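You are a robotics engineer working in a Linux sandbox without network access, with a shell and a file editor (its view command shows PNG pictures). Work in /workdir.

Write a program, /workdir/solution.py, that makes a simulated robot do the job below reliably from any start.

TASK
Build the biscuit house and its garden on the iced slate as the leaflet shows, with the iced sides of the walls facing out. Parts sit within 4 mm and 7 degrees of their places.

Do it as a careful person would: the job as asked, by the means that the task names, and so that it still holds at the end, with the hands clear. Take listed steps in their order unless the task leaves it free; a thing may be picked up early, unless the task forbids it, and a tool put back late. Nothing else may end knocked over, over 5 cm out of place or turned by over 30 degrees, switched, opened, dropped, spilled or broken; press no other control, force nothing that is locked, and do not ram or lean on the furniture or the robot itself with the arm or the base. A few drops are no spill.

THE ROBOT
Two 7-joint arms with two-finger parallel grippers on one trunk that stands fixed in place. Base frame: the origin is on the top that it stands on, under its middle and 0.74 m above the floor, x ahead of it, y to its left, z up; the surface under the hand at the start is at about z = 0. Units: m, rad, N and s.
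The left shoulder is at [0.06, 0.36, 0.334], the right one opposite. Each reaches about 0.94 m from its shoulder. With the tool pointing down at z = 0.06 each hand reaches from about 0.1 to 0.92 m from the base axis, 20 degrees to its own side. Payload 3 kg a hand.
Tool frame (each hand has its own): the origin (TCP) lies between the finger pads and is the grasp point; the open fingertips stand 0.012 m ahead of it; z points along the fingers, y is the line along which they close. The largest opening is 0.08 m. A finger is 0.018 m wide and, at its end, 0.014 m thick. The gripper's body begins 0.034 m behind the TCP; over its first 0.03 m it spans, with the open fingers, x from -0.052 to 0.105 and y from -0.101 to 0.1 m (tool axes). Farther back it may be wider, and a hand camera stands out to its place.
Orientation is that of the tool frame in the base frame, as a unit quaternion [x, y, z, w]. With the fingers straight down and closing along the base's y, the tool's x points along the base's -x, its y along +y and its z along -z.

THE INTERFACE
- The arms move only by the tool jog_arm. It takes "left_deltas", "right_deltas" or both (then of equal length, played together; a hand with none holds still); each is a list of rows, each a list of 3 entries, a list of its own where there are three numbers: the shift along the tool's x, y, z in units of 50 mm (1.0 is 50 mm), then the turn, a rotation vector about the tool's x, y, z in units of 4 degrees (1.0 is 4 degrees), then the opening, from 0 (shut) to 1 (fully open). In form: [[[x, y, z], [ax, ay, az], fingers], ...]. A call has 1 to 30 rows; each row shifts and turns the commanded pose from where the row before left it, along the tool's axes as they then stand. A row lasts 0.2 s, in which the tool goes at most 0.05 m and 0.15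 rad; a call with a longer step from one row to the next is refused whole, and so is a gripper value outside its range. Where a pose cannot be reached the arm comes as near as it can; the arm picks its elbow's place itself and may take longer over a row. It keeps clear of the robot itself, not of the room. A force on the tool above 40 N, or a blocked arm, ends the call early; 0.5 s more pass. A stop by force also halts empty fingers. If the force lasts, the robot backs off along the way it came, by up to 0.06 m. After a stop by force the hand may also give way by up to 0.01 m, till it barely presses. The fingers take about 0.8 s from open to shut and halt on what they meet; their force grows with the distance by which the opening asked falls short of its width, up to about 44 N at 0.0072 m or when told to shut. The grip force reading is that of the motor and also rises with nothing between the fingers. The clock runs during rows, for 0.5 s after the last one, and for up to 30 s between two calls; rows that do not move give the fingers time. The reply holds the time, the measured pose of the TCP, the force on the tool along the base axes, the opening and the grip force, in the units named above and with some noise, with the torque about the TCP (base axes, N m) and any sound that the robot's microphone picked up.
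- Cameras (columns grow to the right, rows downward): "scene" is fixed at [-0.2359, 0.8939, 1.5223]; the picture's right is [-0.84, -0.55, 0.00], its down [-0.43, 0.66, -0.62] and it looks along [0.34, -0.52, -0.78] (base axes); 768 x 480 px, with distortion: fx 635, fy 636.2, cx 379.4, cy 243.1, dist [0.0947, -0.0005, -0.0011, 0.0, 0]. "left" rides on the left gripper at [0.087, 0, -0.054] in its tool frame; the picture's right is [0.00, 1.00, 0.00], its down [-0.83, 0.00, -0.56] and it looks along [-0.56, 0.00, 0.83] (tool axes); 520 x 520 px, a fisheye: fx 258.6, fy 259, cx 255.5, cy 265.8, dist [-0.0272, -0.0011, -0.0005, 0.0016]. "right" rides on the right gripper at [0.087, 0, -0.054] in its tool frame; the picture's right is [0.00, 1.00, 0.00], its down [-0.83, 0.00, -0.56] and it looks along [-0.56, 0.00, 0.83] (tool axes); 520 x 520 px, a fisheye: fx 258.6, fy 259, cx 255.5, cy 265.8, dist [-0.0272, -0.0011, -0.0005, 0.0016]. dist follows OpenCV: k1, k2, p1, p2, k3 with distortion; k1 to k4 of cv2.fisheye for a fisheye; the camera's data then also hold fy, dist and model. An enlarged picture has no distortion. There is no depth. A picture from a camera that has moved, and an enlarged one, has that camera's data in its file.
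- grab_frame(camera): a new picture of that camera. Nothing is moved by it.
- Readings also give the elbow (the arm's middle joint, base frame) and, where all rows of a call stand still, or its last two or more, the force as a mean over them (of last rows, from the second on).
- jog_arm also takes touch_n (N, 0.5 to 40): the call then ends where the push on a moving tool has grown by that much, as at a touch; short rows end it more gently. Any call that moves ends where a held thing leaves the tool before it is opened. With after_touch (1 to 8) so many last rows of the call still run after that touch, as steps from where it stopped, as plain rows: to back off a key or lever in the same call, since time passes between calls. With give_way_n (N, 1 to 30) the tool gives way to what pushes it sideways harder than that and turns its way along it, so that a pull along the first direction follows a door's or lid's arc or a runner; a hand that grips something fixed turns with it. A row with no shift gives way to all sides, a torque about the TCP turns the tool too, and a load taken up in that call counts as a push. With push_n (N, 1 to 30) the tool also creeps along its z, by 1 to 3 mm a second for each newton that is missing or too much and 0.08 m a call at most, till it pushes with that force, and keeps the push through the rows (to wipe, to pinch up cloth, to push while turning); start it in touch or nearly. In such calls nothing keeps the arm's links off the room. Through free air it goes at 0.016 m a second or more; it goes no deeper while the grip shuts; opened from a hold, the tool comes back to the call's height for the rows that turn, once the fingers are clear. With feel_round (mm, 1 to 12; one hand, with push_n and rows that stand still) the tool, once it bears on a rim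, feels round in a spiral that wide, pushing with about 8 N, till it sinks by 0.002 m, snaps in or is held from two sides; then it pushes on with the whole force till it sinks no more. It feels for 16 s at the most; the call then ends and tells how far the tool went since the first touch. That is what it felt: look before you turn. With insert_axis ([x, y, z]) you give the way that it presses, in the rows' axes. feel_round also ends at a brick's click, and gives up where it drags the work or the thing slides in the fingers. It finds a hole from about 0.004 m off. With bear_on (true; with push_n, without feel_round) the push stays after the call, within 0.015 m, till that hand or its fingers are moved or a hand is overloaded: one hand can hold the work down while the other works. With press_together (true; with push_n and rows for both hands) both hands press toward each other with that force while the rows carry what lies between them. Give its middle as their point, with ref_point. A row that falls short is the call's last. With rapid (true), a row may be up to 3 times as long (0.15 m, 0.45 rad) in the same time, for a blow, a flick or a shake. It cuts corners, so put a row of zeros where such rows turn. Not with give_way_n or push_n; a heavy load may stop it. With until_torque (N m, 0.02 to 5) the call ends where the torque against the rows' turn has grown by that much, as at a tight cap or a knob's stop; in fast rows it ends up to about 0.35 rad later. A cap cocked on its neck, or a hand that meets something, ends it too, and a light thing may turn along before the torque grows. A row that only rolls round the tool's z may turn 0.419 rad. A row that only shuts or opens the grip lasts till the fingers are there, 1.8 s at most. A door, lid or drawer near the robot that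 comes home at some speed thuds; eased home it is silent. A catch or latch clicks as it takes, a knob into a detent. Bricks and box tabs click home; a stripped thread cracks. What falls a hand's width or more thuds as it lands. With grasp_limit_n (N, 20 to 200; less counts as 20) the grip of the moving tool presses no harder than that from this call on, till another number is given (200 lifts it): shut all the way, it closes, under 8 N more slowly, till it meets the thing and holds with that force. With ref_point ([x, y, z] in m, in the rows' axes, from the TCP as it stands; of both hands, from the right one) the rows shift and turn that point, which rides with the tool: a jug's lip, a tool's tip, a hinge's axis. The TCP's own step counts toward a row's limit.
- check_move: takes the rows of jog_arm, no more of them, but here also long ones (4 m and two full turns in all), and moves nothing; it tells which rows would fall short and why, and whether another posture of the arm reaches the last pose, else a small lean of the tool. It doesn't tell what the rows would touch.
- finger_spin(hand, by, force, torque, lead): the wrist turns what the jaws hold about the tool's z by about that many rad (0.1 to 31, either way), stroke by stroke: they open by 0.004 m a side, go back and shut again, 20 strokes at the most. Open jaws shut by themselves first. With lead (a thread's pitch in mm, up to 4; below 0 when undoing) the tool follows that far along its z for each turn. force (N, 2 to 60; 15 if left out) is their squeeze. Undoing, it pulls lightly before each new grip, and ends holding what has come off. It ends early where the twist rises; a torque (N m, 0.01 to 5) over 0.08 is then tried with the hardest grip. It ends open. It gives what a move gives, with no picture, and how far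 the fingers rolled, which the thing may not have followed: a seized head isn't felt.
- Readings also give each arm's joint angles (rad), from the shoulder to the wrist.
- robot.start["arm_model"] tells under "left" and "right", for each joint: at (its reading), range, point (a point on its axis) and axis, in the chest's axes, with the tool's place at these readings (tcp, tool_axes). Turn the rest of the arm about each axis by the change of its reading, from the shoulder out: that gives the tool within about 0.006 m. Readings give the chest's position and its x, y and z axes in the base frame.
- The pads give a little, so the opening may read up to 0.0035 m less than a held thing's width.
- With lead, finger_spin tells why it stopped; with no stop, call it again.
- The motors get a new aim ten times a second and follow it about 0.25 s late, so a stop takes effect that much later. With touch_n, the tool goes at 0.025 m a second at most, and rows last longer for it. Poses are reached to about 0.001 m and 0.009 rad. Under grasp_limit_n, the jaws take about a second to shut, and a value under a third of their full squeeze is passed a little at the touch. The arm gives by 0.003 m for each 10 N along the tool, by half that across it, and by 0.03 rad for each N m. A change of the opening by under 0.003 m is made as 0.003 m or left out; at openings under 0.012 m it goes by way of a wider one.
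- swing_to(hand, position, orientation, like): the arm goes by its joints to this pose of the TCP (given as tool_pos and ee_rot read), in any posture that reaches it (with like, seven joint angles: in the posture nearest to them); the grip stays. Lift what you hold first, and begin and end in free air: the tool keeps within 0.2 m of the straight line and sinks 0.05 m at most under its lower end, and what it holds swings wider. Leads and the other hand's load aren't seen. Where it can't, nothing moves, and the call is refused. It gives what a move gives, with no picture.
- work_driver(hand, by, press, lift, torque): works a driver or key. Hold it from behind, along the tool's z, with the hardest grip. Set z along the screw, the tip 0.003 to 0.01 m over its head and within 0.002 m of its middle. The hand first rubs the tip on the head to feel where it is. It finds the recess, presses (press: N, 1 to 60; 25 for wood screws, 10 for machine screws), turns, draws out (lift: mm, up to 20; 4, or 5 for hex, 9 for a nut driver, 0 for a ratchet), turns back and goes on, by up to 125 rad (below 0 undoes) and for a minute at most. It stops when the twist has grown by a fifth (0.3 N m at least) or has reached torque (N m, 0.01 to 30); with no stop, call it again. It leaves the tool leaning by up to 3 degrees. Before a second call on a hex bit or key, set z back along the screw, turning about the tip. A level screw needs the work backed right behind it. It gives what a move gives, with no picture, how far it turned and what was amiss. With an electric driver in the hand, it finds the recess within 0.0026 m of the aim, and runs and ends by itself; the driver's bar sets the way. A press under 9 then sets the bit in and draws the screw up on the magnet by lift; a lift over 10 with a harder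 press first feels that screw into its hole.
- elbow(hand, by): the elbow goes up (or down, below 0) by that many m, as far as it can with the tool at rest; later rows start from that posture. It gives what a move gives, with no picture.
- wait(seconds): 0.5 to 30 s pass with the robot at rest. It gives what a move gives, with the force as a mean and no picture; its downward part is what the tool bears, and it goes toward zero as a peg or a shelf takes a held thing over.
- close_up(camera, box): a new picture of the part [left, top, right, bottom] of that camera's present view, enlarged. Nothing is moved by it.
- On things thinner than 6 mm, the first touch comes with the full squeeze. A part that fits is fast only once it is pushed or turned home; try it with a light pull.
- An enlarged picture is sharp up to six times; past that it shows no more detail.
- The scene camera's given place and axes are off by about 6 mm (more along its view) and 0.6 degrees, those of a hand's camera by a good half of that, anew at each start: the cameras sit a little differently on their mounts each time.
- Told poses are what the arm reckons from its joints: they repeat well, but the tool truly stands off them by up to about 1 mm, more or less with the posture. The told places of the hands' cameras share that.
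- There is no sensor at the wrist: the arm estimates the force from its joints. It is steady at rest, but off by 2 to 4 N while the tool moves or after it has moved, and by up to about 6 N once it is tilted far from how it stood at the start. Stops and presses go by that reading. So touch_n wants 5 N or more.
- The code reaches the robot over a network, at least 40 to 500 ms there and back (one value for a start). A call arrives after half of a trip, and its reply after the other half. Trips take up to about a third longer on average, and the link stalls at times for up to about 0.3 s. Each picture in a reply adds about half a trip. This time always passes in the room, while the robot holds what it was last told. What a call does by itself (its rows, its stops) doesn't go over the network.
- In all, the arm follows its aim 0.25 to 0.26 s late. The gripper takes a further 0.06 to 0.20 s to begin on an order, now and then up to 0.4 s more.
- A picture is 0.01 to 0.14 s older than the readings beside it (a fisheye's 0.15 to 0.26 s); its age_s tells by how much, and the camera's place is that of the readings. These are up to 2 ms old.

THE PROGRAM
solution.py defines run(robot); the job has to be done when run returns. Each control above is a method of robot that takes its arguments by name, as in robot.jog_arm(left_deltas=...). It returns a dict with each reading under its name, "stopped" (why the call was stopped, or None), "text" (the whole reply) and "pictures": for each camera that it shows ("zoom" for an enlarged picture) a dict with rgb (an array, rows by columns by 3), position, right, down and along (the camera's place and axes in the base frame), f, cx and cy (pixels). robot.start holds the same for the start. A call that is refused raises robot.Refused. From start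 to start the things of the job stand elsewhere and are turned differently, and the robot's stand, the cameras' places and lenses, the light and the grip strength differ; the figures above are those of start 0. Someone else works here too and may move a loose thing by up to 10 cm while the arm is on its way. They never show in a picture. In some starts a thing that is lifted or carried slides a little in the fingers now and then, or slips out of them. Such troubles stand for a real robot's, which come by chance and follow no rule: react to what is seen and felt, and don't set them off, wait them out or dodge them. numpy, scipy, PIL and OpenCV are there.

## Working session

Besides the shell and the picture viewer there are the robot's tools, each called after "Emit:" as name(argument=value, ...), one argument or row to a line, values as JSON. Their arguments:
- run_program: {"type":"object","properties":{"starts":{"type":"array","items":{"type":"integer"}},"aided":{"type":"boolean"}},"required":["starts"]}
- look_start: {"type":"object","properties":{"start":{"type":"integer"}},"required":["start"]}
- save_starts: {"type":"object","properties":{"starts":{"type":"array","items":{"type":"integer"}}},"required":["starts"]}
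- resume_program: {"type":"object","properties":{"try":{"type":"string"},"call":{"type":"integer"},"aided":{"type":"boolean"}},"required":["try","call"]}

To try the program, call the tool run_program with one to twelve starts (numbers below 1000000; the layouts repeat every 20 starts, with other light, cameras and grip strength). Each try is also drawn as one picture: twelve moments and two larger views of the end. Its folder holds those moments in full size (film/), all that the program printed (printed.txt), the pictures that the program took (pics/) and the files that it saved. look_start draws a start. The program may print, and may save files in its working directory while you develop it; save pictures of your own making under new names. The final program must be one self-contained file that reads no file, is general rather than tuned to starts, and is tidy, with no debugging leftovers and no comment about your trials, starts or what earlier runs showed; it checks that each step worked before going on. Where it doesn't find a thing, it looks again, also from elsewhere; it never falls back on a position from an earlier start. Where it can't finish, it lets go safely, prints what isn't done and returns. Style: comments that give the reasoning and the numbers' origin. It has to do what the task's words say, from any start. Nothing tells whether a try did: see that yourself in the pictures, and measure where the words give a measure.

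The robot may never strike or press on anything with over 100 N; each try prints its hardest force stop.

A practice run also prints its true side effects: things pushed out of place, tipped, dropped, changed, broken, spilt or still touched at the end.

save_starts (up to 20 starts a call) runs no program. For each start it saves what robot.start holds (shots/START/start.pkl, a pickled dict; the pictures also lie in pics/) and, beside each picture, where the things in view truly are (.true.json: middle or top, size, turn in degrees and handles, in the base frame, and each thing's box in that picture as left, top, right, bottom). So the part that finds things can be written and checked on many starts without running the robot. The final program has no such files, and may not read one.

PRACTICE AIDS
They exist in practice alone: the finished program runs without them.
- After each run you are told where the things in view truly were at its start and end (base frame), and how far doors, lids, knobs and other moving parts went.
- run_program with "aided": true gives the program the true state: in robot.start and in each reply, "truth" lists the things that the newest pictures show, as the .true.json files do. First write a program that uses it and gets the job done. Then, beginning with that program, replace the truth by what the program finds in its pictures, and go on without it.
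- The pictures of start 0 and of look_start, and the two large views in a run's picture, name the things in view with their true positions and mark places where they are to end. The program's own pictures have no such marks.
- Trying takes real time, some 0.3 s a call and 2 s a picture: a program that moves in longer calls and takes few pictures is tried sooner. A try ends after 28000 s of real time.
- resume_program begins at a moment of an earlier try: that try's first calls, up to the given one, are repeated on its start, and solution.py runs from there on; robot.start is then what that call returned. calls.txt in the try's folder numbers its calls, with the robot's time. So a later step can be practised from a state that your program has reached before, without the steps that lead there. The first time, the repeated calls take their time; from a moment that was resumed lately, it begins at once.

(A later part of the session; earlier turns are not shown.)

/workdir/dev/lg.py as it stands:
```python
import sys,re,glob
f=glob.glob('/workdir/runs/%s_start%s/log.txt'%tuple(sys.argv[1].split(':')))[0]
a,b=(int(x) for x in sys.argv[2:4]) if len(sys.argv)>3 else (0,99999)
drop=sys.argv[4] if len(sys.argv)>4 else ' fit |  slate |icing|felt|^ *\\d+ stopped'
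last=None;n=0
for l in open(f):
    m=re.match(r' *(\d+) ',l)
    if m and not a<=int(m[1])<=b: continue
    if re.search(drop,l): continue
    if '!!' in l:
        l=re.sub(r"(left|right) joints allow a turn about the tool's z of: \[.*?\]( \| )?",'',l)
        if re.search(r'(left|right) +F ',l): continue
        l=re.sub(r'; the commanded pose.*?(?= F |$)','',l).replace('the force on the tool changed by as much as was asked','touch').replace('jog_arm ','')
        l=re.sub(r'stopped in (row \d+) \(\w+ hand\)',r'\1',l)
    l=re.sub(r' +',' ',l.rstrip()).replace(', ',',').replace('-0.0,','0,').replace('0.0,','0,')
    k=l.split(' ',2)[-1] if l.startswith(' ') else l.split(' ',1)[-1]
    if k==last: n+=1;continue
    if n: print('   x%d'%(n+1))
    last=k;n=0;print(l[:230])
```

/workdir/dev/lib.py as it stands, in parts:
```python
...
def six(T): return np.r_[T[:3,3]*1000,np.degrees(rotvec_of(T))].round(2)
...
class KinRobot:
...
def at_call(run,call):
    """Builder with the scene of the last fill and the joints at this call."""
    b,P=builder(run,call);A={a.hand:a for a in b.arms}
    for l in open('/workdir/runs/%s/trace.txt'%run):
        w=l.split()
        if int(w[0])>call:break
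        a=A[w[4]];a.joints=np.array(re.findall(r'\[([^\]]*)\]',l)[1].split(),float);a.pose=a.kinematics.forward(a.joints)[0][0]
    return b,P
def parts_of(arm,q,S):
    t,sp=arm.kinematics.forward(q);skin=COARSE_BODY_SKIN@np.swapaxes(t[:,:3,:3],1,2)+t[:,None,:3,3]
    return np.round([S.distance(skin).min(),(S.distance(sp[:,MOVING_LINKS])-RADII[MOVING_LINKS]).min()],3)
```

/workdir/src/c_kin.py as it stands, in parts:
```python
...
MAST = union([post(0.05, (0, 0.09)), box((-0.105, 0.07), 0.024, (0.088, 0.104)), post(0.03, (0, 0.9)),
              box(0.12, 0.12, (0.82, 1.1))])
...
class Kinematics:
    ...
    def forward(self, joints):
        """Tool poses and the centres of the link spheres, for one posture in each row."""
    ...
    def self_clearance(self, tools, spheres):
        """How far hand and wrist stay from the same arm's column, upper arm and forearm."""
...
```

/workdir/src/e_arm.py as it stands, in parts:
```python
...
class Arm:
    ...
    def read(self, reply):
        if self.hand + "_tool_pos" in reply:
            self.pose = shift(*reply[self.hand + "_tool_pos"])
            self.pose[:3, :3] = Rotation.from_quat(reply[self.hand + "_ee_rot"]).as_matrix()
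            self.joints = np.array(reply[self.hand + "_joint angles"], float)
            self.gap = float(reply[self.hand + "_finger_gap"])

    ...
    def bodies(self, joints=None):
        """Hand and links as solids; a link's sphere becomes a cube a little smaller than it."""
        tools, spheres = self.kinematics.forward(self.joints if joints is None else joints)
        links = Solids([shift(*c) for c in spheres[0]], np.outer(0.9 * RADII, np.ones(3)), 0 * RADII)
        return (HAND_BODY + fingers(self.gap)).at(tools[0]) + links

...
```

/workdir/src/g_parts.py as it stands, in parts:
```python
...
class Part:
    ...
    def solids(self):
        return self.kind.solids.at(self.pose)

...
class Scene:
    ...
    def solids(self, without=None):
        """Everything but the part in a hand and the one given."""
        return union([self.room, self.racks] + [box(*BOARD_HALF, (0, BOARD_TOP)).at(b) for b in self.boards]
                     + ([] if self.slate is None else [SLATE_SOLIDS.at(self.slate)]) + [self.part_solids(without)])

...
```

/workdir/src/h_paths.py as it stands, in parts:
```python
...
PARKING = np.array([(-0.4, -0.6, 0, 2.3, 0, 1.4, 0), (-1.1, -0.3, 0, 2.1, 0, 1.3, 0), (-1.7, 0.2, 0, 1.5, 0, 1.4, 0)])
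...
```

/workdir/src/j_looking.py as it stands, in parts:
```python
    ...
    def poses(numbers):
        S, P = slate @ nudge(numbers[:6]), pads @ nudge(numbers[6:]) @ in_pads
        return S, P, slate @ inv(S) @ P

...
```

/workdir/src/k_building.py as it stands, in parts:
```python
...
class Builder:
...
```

```bash
cd /workdir && export OMP_NUM_THREADS=1; python dev/lg.py 016:6 270 345 ' fit |  slate |icing|felt|^ *\d+ stopped|held|remeasure|loose' | head -30; echo; python dev/lg.py 016:13 225 420 ' fit |  slate |icing|felt|^ *\d+ stopped|held' | head -60
```

```text
 277 seated roof [-0.3 -0.4 0.4 0.0 -0.0 0.2]
 282 JUDGE roof [0.3 1.0 -0.2 -0.3 1.1 179.5] [0.0011 0.0153] True
 282 == FILL roof clock 525.2 real 1230
 282 PLAN roof right 0.17 [0.0 0.0 20.5 127.3 127.3 -0.0]
 291 confirm roof 0.67 0.91 [0.6 -0.4 0.6 -0.4 0.0 0.1]
 295 grip 0.0168 0.018 [0.1 0.1 0.5 -0.3 0.3 0.2]
 300 watcher True [62.9 357.4 176.6 0.0 0.0 0.0]
 312 seated roof [-0.3 0.2 0.0 -0.1 0.2 0.4]
 317 JUDGE roof [-0.4 0.1 0.1 -1.0 0.0 0.3] [0.0005 0.0187] True
 338 JUDGE round window gable [-0.2 0.4 -0.8 0.8 -0.0 0.0] [0.0009 0.0133] True
 338 JUDGE door gable [-0.5 0.8 0.0 -0.6 0.1 -0.3] [0.0013 0.012 ] True
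 338 JUDGE roof [0.1 -0.6 0.1 0.0 -0.0 179.8] [0.0006 0.004 ] True
 338 JUDGE roof [-0.3 -0.3 0.1 -0.3 0.6 0.2] [0.0004 0.0117] True
 338 == FILL wafer roll clock 633.2 real 1420
 338 PLAN wafer roll right 1.64 [-16.2 0.0 17.9 0.0 160.0 -0.0]
 338 no route right
   x2
 340 refused it found no way there; nothing moved right [ 0.365 -0.932 0.246 2.569 -0.037 0.81 0.611] [-0.1022 -1.513 0.2306 2.4675 -0.2137 0.8033 0.9458] [-0.4 -0.602 0.002 2.302 0. 1.4 -0.003]
 345 no route right
 345 TROUBLE the way to the wafer roll is blocked

 225 !! swing_to right stopped (right hand): the force on the tool passed its limit at 40 N (the readings are from after the stop) F [1.4,0,-2.4] gap 0.08
 226 TROUBLE the right arm was stopped on its way
 240 remeasure round window gable 0.98 [0.2 -0.1 -0.3 -0.4 -0.1 -0.1]
 240 JUDGE round window gable [0.2 -0.1 -0.3 -0.4 -0.1 -0.1] [0.0004 0.0074] True
 240 remeasure door gable 0.97 [0.1 -0.5 -0.2 -0.1 0.2 -0.0]
 240 JUDGE door gable [0.1 -0.5 -0.2 -0.1 0.2 -0.0] [0.0006 0.0035] True
 240 remeasure wall 0.93 [0.3 -0.0 0.1 0.1 0.1 -0.1]
 240 JUDGE wall [0.3 -0.0 0.1 0.1 0.1 -0.1] [0.0004 0.0042] True
 240 remeasure wall 0.94 [0.5 0.2 0.3 -0.5 -0.2 0.2]
 240 JUDGE wall [0.5 0.2 0.3 -0.5 -0.2 0.2] [0.0007 0.0106] True
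 274 == FILL roof clock 442.6 real 1068
 274 PLAN roof left 0.16 [0.0 0.0 20.5 127.3 127.3 -0.0]
 278 confirm roof 0.69 0.96 [0.5 -1.0 1.0 -0.6 -0.3 -0.1]
 283 grip 0.0163 0.018 [0.3 -0.0 0.7 -0.1 -0.3 -0.3]
 287 watcher True [28.8 -175.8 135.6 0.0 0.0 0.0]
 304 seated roof [-0.3 0.4 0.3 -0.3 0.3 -0.1]
 309 loose 0.63 0.68 [3.3 0.1 -0.7 -0.9 2.5 -0.5]
 309 remeasure roof 0.63 [3.1 1.2 -0.0 0.5 1.4 0.1]
 309 JUDGE roof [3.1 1.2 -0.0 0.5 1.4 0.1] [0.0033 0.0254] False
 309 == FILL roof clock 492.4 real 1185
 309 MEND roof [0.0033 0.0254] ('left',np.float64(0.19),'[0.0 -0.0 20.5 180.0 -0.0 -0.0]')
 315 confirm roof 0.59 0.88 [-0.6 -0.7 0.2 -0.3 -3.2 -0.4]
 320 grip 0.0163 0.018 [0.5 0.8 -0.6 -0.0 -0.0 -0.2]
 322 watcher True [32.3 -192.8 109.1 0.0 0.0 0.0]
 335 seated roof [0.2 -0.4 0.1 -0.7 0.6 0.4]
 340 loose 0.64 0.64 [3.9 -1.4 -0.4 -0.5 -0.7 -0.5]
 340 remeasure roof 0.64 [3.8 -1.4 -0.4 -0.5 -0.6 -0.4]
 340 JUDGE roof [3.8 -1.4 -0.4 -0.5 -0.6 -0.4] [0.0041 0.0158] False
 340 == FILL roof clock 531.2 real 1269
 340 MEND roof [0.0041 0.0158] ('left',np.float64(0.18),'[-0.0 -0.0 20.5 0.0 180.0 0.0]')
 347 confirm roof 0.75 0.95 [5.3 -0.5 1.7 -0.1 0.7 -0.1]
 350 grip 0.0161 0.018 [-0.1 -0.1 0.1 -0.1 -0.1 -0.0]
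 351 watcher True [-37.8 -209.5 215.8 0.0 0.0 0.0]
 355 !! left row 16: touch F [-0.5,1.1,-0.6] gap 0.0159
 358 !! left row 7: touch F [-2.5,-1.8,-1.9] gap 0.0159
 361 !! left row 15: touch F [-2.3,0.2,-1.3] gap 0.014
 364 SLIP at jog_arm left [299.4 81.9 101.9 92.7 -113.9 -45.6] other [240.7 -125.9 302.5 -111.5 133.1 7.7] clock 572.8
 364 TROUBLE it slipped out of the fingers
 379 remeasure round window gable 0.98 [0.4 -0.2 -0.4 -0.2 -0.2 0.4]
 379 JUDGE round window gable [0.4 -0.2 -0.4 -0.2 -0.2 0.4] [0.0005 0.0085] True
 379 remeasure door gable 0.82 [-0.3 0.5 0.1 7.3 0.1 -0.0]
 379 JUDGE door gable [-0.3 0.5 0.1 7.3 0.1 -0.0] [0.0052 0.1279] False
 379 loose 0.34 0.36 [1.2 0.3 -0.4 -7.8 -1.2 -0.7]
 379 remeasure wall 0.34 [0.5 -0.3 0.3 -7.9 -0.1 0.2]
 379 remeasure wall 0.84 [-0.2 0.3 0.3 -0.5 -0.2 0.2]
 379 JUDGE wall [-0.2 0.3 0.3 -0.5 -0.2 0.2] [0.0006 0.0105] True
```

```bash
cd /workdir && grep -H "SLIP" runs/016_start*/log.txt; grep -H -B6 "shifted" runs/016_start4/log.txt | cut -c1-200; grep -H refused runs/016_start*/log.txt | cut -c1-260 | head
```

```text
runs/016_start13/log.txt: 364 SLIP at jog_arm left [299.4 81.9 101.9 92.7 -113.9 -45.6] other [240.7 -125.9 302.5 -111.5 133.1 7.7] clock 572.8
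runs/016_start2/log.txt: 200 SLIP at jog_arm left [393.1 174.2 176.7 121.8 -122.4 10.7] other [314.1 -391.8 218.9 -123.0 103.7 28.9] clock 376.4
runs/016_start4/log.txt: 220 SLIP at jog_arm right [386.1 273.4 241.0 125.9 -128.5 -0.7] other [407.9 507.3 470.7 -35.2 174.2 0.7] clock 378.8
runs/016_start4/log.txt-  63  confirm round window gable 0.69 0.93 [0.1 0.5 0.2 -0.6 -0.5 0.2]
runs/016_start4/log.txt-  67  grip 0.005 0.006 [0.7 0.2 -1.1 -0.0 0.0 0.1]
runs/016_start4/log.txt-  72  watcher True [-98.9 -168.8 109.8 0.0 0.0 0.0]
runs/016_start4/log.txt-  74   slate 0.75 [0.9 1.1 0.2 0.1 -0.2 -0.0]
runs/016_start4/log.txt-  75   held [(478, 0.98), (124, 0.67), (165, 0.17)] [0.6, -1.3, 0.1, -0.1, 0.1, -0.2, 1.1, -0.5, 2.8, -0.3, 0.4, -0.1]
runs/016_start4/log.txt-  75   held [(477, 0.98), (130, 0.72), (183, 0.92)] [0.7, -1.3, 0.2, -0.0, 0.1, -0.2, 3.0, 0.0, 2.9, -0.1, 0.1, -0.2]
runs/016_start4/log.txt:  75 TROUBLE the round window gable has shifted in the fingers
runs/016_start10/log.txt: 123 refused it found no way there; nothing moved right [ 0.251 -0.763  0.319  2.431  0.089  0.881 -1.016] [-0.2394 -1.338   0.2061  2.3375 -0.134   0.934  -0.2048] [ 1.581 -0.464 -1.286  2.724 -0.068  0.785 -2.011]
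runs/016_start16/log.txt: 141 refused it found no way there; nothing moved right [-0.946 -0.712 -0.045  1.82  -0.328  0.922 -0.819] [-0.2624 -1.6279 -0.0234  2.1469 -0.6537  0.4336 -1.6407] [-0.4   -0.602  0.     2.302  0.002  1.396  0.   ]
runs/016_start16/log.txt: 142 refused it found no way there; nothing moved right [-0.946 -0.712 -0.045  1.82  -0.328  0.922 -0.819] [-0.6078 -1.1707 -0.0333  1.985  -0.4877  0.6754 -1.2318] [-0.4   -0.602  0.     2.302  0.002  1.396  0.   ]
runs/016_start16/log.txt: 145 refused it found no way there; nothing moved right [-0.609 -1.171 -0.033  1.986 -0.489  0.67  -1.23 ] [-0.2624 -1.6279 -0.0234  2.1469 -0.6537  0.4336 -1.6407] [-0.4   -0.602  0.     2.302  0.002  1.396  0.   ]
runs/016_start16/log.txt: 253 refused it found no way there; nothing moved right [-0.393 -0.597 -0.003  2.297 -0.005  1.401  0.005] [ 0.2206 -0.5657  0.8306  2.6782 -1.9472  1.6876  0.9561] [ 0.414 -0.283  0.239  2.615  0.525  1.293  0.553]
runs/016_start16/log.txt: 255 refused it found no way there; nothing moved right [-0.089 -0.578  0.417  2.485 -0.974  1.546  0.483] [ 0.2206 -0.5657  0.8306  2.6782 -1.9472  1.6876  0.9561] [ 0.414 -0.281  0.241  2.615  0.524  1.293  0.553]
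runs/016_start2/log.txt:  70 refused it found no way there; nothing moved right [-1.093 -0.716 -0.068  1.84  -0.201  0.969 -1.395] [-0.5547 -1.6279 -0.0672  2.1715 -0.4001  0.5515 -2.7933] [ 0.789  0.084  0.497  2.18  -0.113  1.23  -0.143]
runs/016_start2/log.txt:  71 refused it found no way there; nothing moved right [-1.093 -0.716 -0.068  1.84  -0.201  0.969 -1.395] [-0.8253 -1.1717 -0.0679  2.0044 -0.2958  0.7626 -2.0972] [ 0.789  0.084  0.497  2.18  -0.113  1.23  -0.143]
runs/016_start2/log.txt:  74 refused it found no way there; nothing moved right [-0.791 -1.169 -0.07   1.998 -0.342  0.775 -2.068] [-0.5547 -1.6279 -0.0672  2.1715 -0.4001  0.5515 -2.7933] [ 0.789  0.084  0.497  2.18  -0.113  1.23  -0.143]
runs/016_start3/log.txt: 159 refused it found no way there; nothing moved right [ 0.37  -1.005  0.239  2.608 -0.052  0.778  0.639] [-0.0821 -1.6279  0.2603  2.5116 -0.2401  0.7375  1.0346] [ 0.29  -0.298 -0.052  2.653 -0.028  0.791 -1.349]
```

```bash
cd /workdir && export OMP_NUM_THREADS=1 && grep -E "^22[1-6] " runs/016_start13/trace.txt | cut -c1-300; grep -B2 -h "passed its limit" runs/014_start*/trace.txt | cut -c1-300; cat > dev/t46.py <<'E'
exec(open('/workdir/dev/lib.py').read())
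b,P=at_call('016_start13',224);L,R=b.arms;q0=R.joints.copy()
l=[l for l in open('/workdir/runs/016_start13/trace.txt') if l.startswith('225 ')][0];f=re.findall(r'\[([^\]]*)\]',l);q1=np.array(f[1].split(),float);goal=np.array(f[2].split(),float)
print((q1-q0)/(goal-q0))
for q in list(np.linspace(q0,goal,8))+[q1]:
    T=R.kinematics.forward(q)[0][0];print(six(T)[:3],'scene',parts_of(R,q,b.scene.solids()),'mast',parts_of(R,q,MAST),'other',parts_of(R,q,L.bodies()),'self',R.kinematics.self_clearance(*R.kinematics.forward(q)).round(3))
print(b.scene.room.poses[:,:3,3],b.scene.room.halves)
E
python dev/t46.py; ls runs/016_start13/film runs/016_start13/pics | sed -n '1,14p'; ls runs/016_start13/pics | grep -E "^22"
```

```text
221 364.2 910 swing_to left [407.3 506.9 470.7 -35.4 174.2 0.9] [-0.398 -0.6   -0.002  2.3   -0.002  1.401  0.002] [-0.4 -0.6  0.   2.3  0.   1.4  0. ] 0.0796 [1.4, -1.0, 0.0] []
222 368.3 917 swing_to right [62.0 -368.2 871.3 -88.4 81.5 -2.1] [-1.63  -0.553 -0.424  1.438  1.808  2.955 -1.815] [-0.1116 -1.0988 -0.3221  1.5307  0.7004  2.028  -1.4538] 0.08 [1.4, -0.8, -2.5] []
223 370.3 920 swing_to right [248.4 -517.7 802.1 -67.2 84.0 29.1] [-0.976 -0.466 -0.33   1.705  1.34   2.393 -1.721] [-1.0449 -0.4582 -0.2895  1.705   1.3628  2.4184 -1.7275] 0.08 [1.4, -1.0, -3.5] []
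224 372.6 924 swing_to right [455.0 -435.6 597.5 -72.4 107.4 50.6] [-0.473 -0.361 -0.147  1.97   0.92   1.887 -1.648] [-0.4598 -0.3633 -0.155   1.9719  0.9176  1.8818 -1.64  ] 0.08 [0.8, -0.3, -3.1] []
225 373.9 927 swing_to right [475.5 -400.6 561.0 -77.9 111.6 50.2] [-0.368 -0.351 -0.117  2.012  0.836  1.785 -1.634] [ 0.7105 -0.1737  0.114   2.5058  0.0272  0.8085 -1.4649] 0.08 [1.4, 0.0, -2.4] ['stopped (right hand): the force on the tool passed its limit at 40 N (the readings are from after th
226 375.6 930 jog_arm right [462.0 -428.6 597.1 -73.0 107.8 49.8] [-0.386 -0.365 -0.19   1.97   0.901  1.845 -1.63 ] None 0.08 [0.6, -0.3, -2.9] []
277 537.8 905 jog_arm left [258.1 -123.8 73.2 6.8 -170.1 -0.3] [ 0.658  0.464  0.469  2.262 -0.103  0.539  1.262] None 0.0059 [1.1, 1.5, 14.1] ["left joints allow a turn about the tool's z of: [5.585, -1.571]"]
278 538.8 908 jog_arm left [258.2 -124.1 73.4 6.8 -170.3 -0.0] [ 0.661  0.463  0.468  2.264 -0.105  0.532  1.265] None 0.0059 [1.4, 2.6, 20.8] ["left joints allow a turn about the tool's z of: [5.585, -1.571]"]
279 539.9 910 jog_arm left [257.8 -124.6 73.3 6.9 -170.6 0.2] [ 0.665  0.463  0.466  2.264 -0.106  0.529  1.267] None 0.0059 [0.4, -0.6, 0.4] ["left joints allow a turn about the tool's z of: [5.585, -1.571]", 'stopped in row 1 (left hand): the force on the tool passed its limit at 40 N (the reading
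[0.0887 0.0534 0.1149 0.0784 0.0941 0.0946 0.0765]
[ 455.46 -435.8   597.62] scene [-0.044  0.023] mast [0.423 0.19 ] other [0.718 0.467] self [0.128]
[ 483.9  -381.47  532.31] scene [-0.047 -0.025] mast [0.432 0.19 ] other [0.687 0.467] self [0.139]
[ 496.33 -322.59  469.97] scene [ 0.013 -0.044] mast [0.437 0.19 ] other [0.63  0.467] self [0.148]
[ 494.59 -262.49  412.82] scene [0.081 0.037] mast [0.429 0.189] other [0.567 0.465] self [0.158]
[ 480.59 -202.66  362.08] scene [0.099 0.074] mast [0.406 0.187] other [0.505 0.463] self [0.165]
[ 455.13 -143.42  317.97] scene [0.166 0.077] mast [0.359 0.177] other [0.446 0.427] self [0.173]
[417.37 -85.24 279.92] scene [0.22  0.081] mast [0.305 0.161] other [0.377 0.335] self [0.18]
[365.24 -30.08 246.8 ] scene [0.198 0.088] mast [0.239 0.149] other [0.299 0.26 ] self [0.186]
[ 475.39 -400.88  560.79] scene [-0.055 -0.008] mast [0.426 0.189] other [0.698 0.466] self [0.136]
[[ 0.499  -0.9855  0.0545]
 [ 0.499  -1.016   0.14  ]
 [ 1.099  -0.896   1.    ]
 [ 0.999  -0.981   1.27  ]
 [ 1.029  -1.006   1.21  ]
 [ 0.6465 -0.271   0.0225]
 [ 0.629  -0.011   0.0425]
 [ 0.6554  0.364   0.105 ]
 [ 0.      0.     -0.05  ]] [[1.     0.4955 0.0545]
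 [1.     0.465  0.14  ]
 [0.4    0.585  1.    ]
 [0.5    0.5    0.73  ]
 [0.47   0.475  0.79  ]
 [0.1025 0.11   0.0225]
 [0.12   0.15   0.0425]
 [0.05   0.225  0.1525]
 [1.2    1.2    0.05  ]]
runs/016_start13/film:
00_0s.png
01_31s.png
02_71s.png
03_131s.png
04_166s.png
05_242s.png
06_306s.png
07_425s.png
08_530s.png
09_670s.png
10_925s.png
11_985s.png

221_zoom.json
221_zoom.png
222_right.json
222_right.png
227_zoom.json
227_zoom.png
228_right.json
228_right.png
```

```bash
cd /workdir && export OMP_NUM_THREADS=1 && cat > dev/t47.py <<'E'
exec(open('/workdir/dev/lib.py').read())
D=[]
for f in glob.glob('/workdir/runs/016_start*/trace.txt'):
    for l in open(f):
        if ' swing_to ' in l:
            g=re.findall(r'\[([^\]]*)\]',l);q=np.array(g[1].split(),float);k=np.array(g[2].split(),float)
            D.append((np.abs(q-k).max(),f.split('/')[3],l.split()[0],l.split()[4],k,q,g[0]))
D.sort(key=lambda d:-d[0]);d=np.array([x[0] for x in D]);print(len(d),[(t,int((d>t).sum())) for t in(.05,.1,.15,.2,.3,.5)])
for x in D[:14]:print(round(x[0],2),*x[1:4],x[4].round(2),x[5].round(2),x[6][:22])
b=Builder(KinRobot(0));R=b.arms[1]
for q in [*PARKING,(-.4,-.75,0,2.55,0,1.35,0),(-.4,-.85,0,2.55,0,1.4,0),(-.4,-.8,0,2.6,0,1.3,0)]:
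    t,s=R.kinematics.forward(np.array(q,float));print(q,six(t[0]),round(norm(t[0,:2,3]-R.kinematics.shoulder[:2]),3),R.kinematics.self_clearance(t,s),s[0,9].round(2))
print(R.kinematics.low,R.kinematics.high,b.arms[0].kinematics.low)
E
python dev/t47.py
```

```text
1352 [(0.05, 194), (0.1, 95), (0.15, 74), (0.2, 67), (0.3, 63), (0.5, 33)]
3.85 016_start3 424 right [-0.08  1.01  2.42  2.48  2.44  2.68  0.53] [ 0.7  -1.28  0.66  2.4  -1.42  1.54  1.9 ] 94.7 -184.4 785.9 35.2
3.85 016_start3 247 right [-0.08  1.    2.43  2.48  2.44  2.69  0.53] [ 0.7  -1.27  0.66  2.39 -1.41  1.55  1.9 ] 95.7 -184.6 786.9 35.9
3.03 016_start3 245 right [-0.08 -1.63  0.26  2.51 -0.24  0.74  1.04] [-0.04  1.23  2.77  2.5   2.79  2.87  0.61] 201.5 -273.6 775.4 37.
3.03 016_start3 422 right [-0.08 -1.63  0.26  2.51 -0.24  0.73  1.04] [-0.04  1.24  2.77  2.51  2.79  2.86  0.6 ] 201.2 -273.0 775.5 37.
3.02 016_start3 483 right [-0.08 -1.63  0.26  2.51 -0.24  0.74  1.03] [-0.04  1.23  2.77  2.5   2.78  2.87  0.6 ] 201.8 -274.8 775.5 37.
2.99 016_start4 92 right [ 0.31 -1.31  0.15  2.24 -0.18  0.92  1.46] [-2.68 -1.22 -0.25  2.22  2.64  2.84  0.96] 230.5 -248.2 815.1 53.
1.79 016_start6 286 left [-0.21 -1.36  0.2   2.16 -0.24  1.29  0.46] [ 1.58 -1.01  0.13  2.02 -1.36  2.35  1.26] 213.7 336.9 783.5 -32.
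1.52 016_start13 222 right [-0.11 -1.1  -0.32  1.53  0.7   2.03 -1.45] [-1.63 -0.55 -0.42  1.44  1.81  2.96 -1.82] 62.0 -368.2 871.3 -88.
1.39 016_start2 76 right [-0.55 -1.63 -0.07  2.17 -0.4   0.55 -2.79] [ 0.84 -1.34  0.44  2.07 -1.74  1.64 -2.29] -10.9 -379.3 942.2 70.
1.36 016_start13 124 right [-0.07 -1.63  0.26  2.31 -0.22  0.83 -0.52] [ 1.29 -1.13  0.37  2.19 -1.42  1.77  0.16] 128.0 -253.5 837.2 -29
1.23 016_start6 247 right [-0.05 -1.46  0.21  2.46 -0.21  0.83  0.92] [ 1.18 -1.26  0.1   2.35 -1.25  1.59  1.61] 256.6 -294.9 756.9 37.
1.23 016_start6 482 right [-0.06 -1.46  0.21  2.46 -0.21  0.83  0.92] [ 1.17 -1.26  0.1   2.35 -1.25  1.59  1.6 ] 255.4 -295.8 757.9 37.
1.23 016_start6 423 right [-0.06 -1.46  0.21  2.46 -0.21  0.83  0.92] [ 1.17 -1.26  0.1   2.35 -1.25  1.59  1.61] 255.1 -295.5 757.7 37.
1.21 016_start6 342 right [-0.1  -1.51  0.23  2.47 -0.21  0.8   0.95] [ 1.11 -1.26  0.14  2.35 -1.26  1.57  1.63] 241.0 -294.2 766.5 39.
[-0.4 -0.6  0.   2.3  0.   1.4  0. ] [ 408.01 -507.05  470.46   35.3   174.12   -0.73] 0.378 [0.1822] [-0.02 -0.27  0.64]
[-1.1 -0.3  0.   2.1  0.   1.3  0. ] [ 275.51 -783.02  450.1    93.02  151.71   -1.93] 0.475 [0.1927] [ 0.1  -0.32  0.66]
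[-1.7  0.2  0.   1.5  0.   1.4  0. ] [ -21.18 -986.33  456.39  134.03  117.74   -2.79] 0.632 [0.1822] [ 0.1  -0.51  0.63]
(-0.4, -0.75, 0, 2.55, 0, 1.35, 0) [ 358.55 -486.14  406.71  -35.67 -175.95   -0.15] 0.324 [0.1875] [-0.06 -0.25  0.62]
(-0.4, -0.85, 0, 2.55, 0, 1.4, 0) [ 341.13 -478.77  433.61   35.3   174.12   -0.73] 0.305 [0.1822] [-0.09 -0.24  0.6 ]
(-0.4, -0.8, 0, 2.6, 0, 1.3, 0) [ 354.96 -484.62  403.18   35.3   174.12   -0.73] 0.32 [0.1819] [-0.07 -0.24  0.61]
[-2.8623 -1.7279 -2.8623  0.1047 -2.8623 -0.576  -3.6477] [2.8623 1.7279 2.8623 3.0369 2.8623 3.1241 2.0769] [-2.8623 -1.7279 -2.8623  0.1047 -2.8623 -0.576  -3.6477]
```

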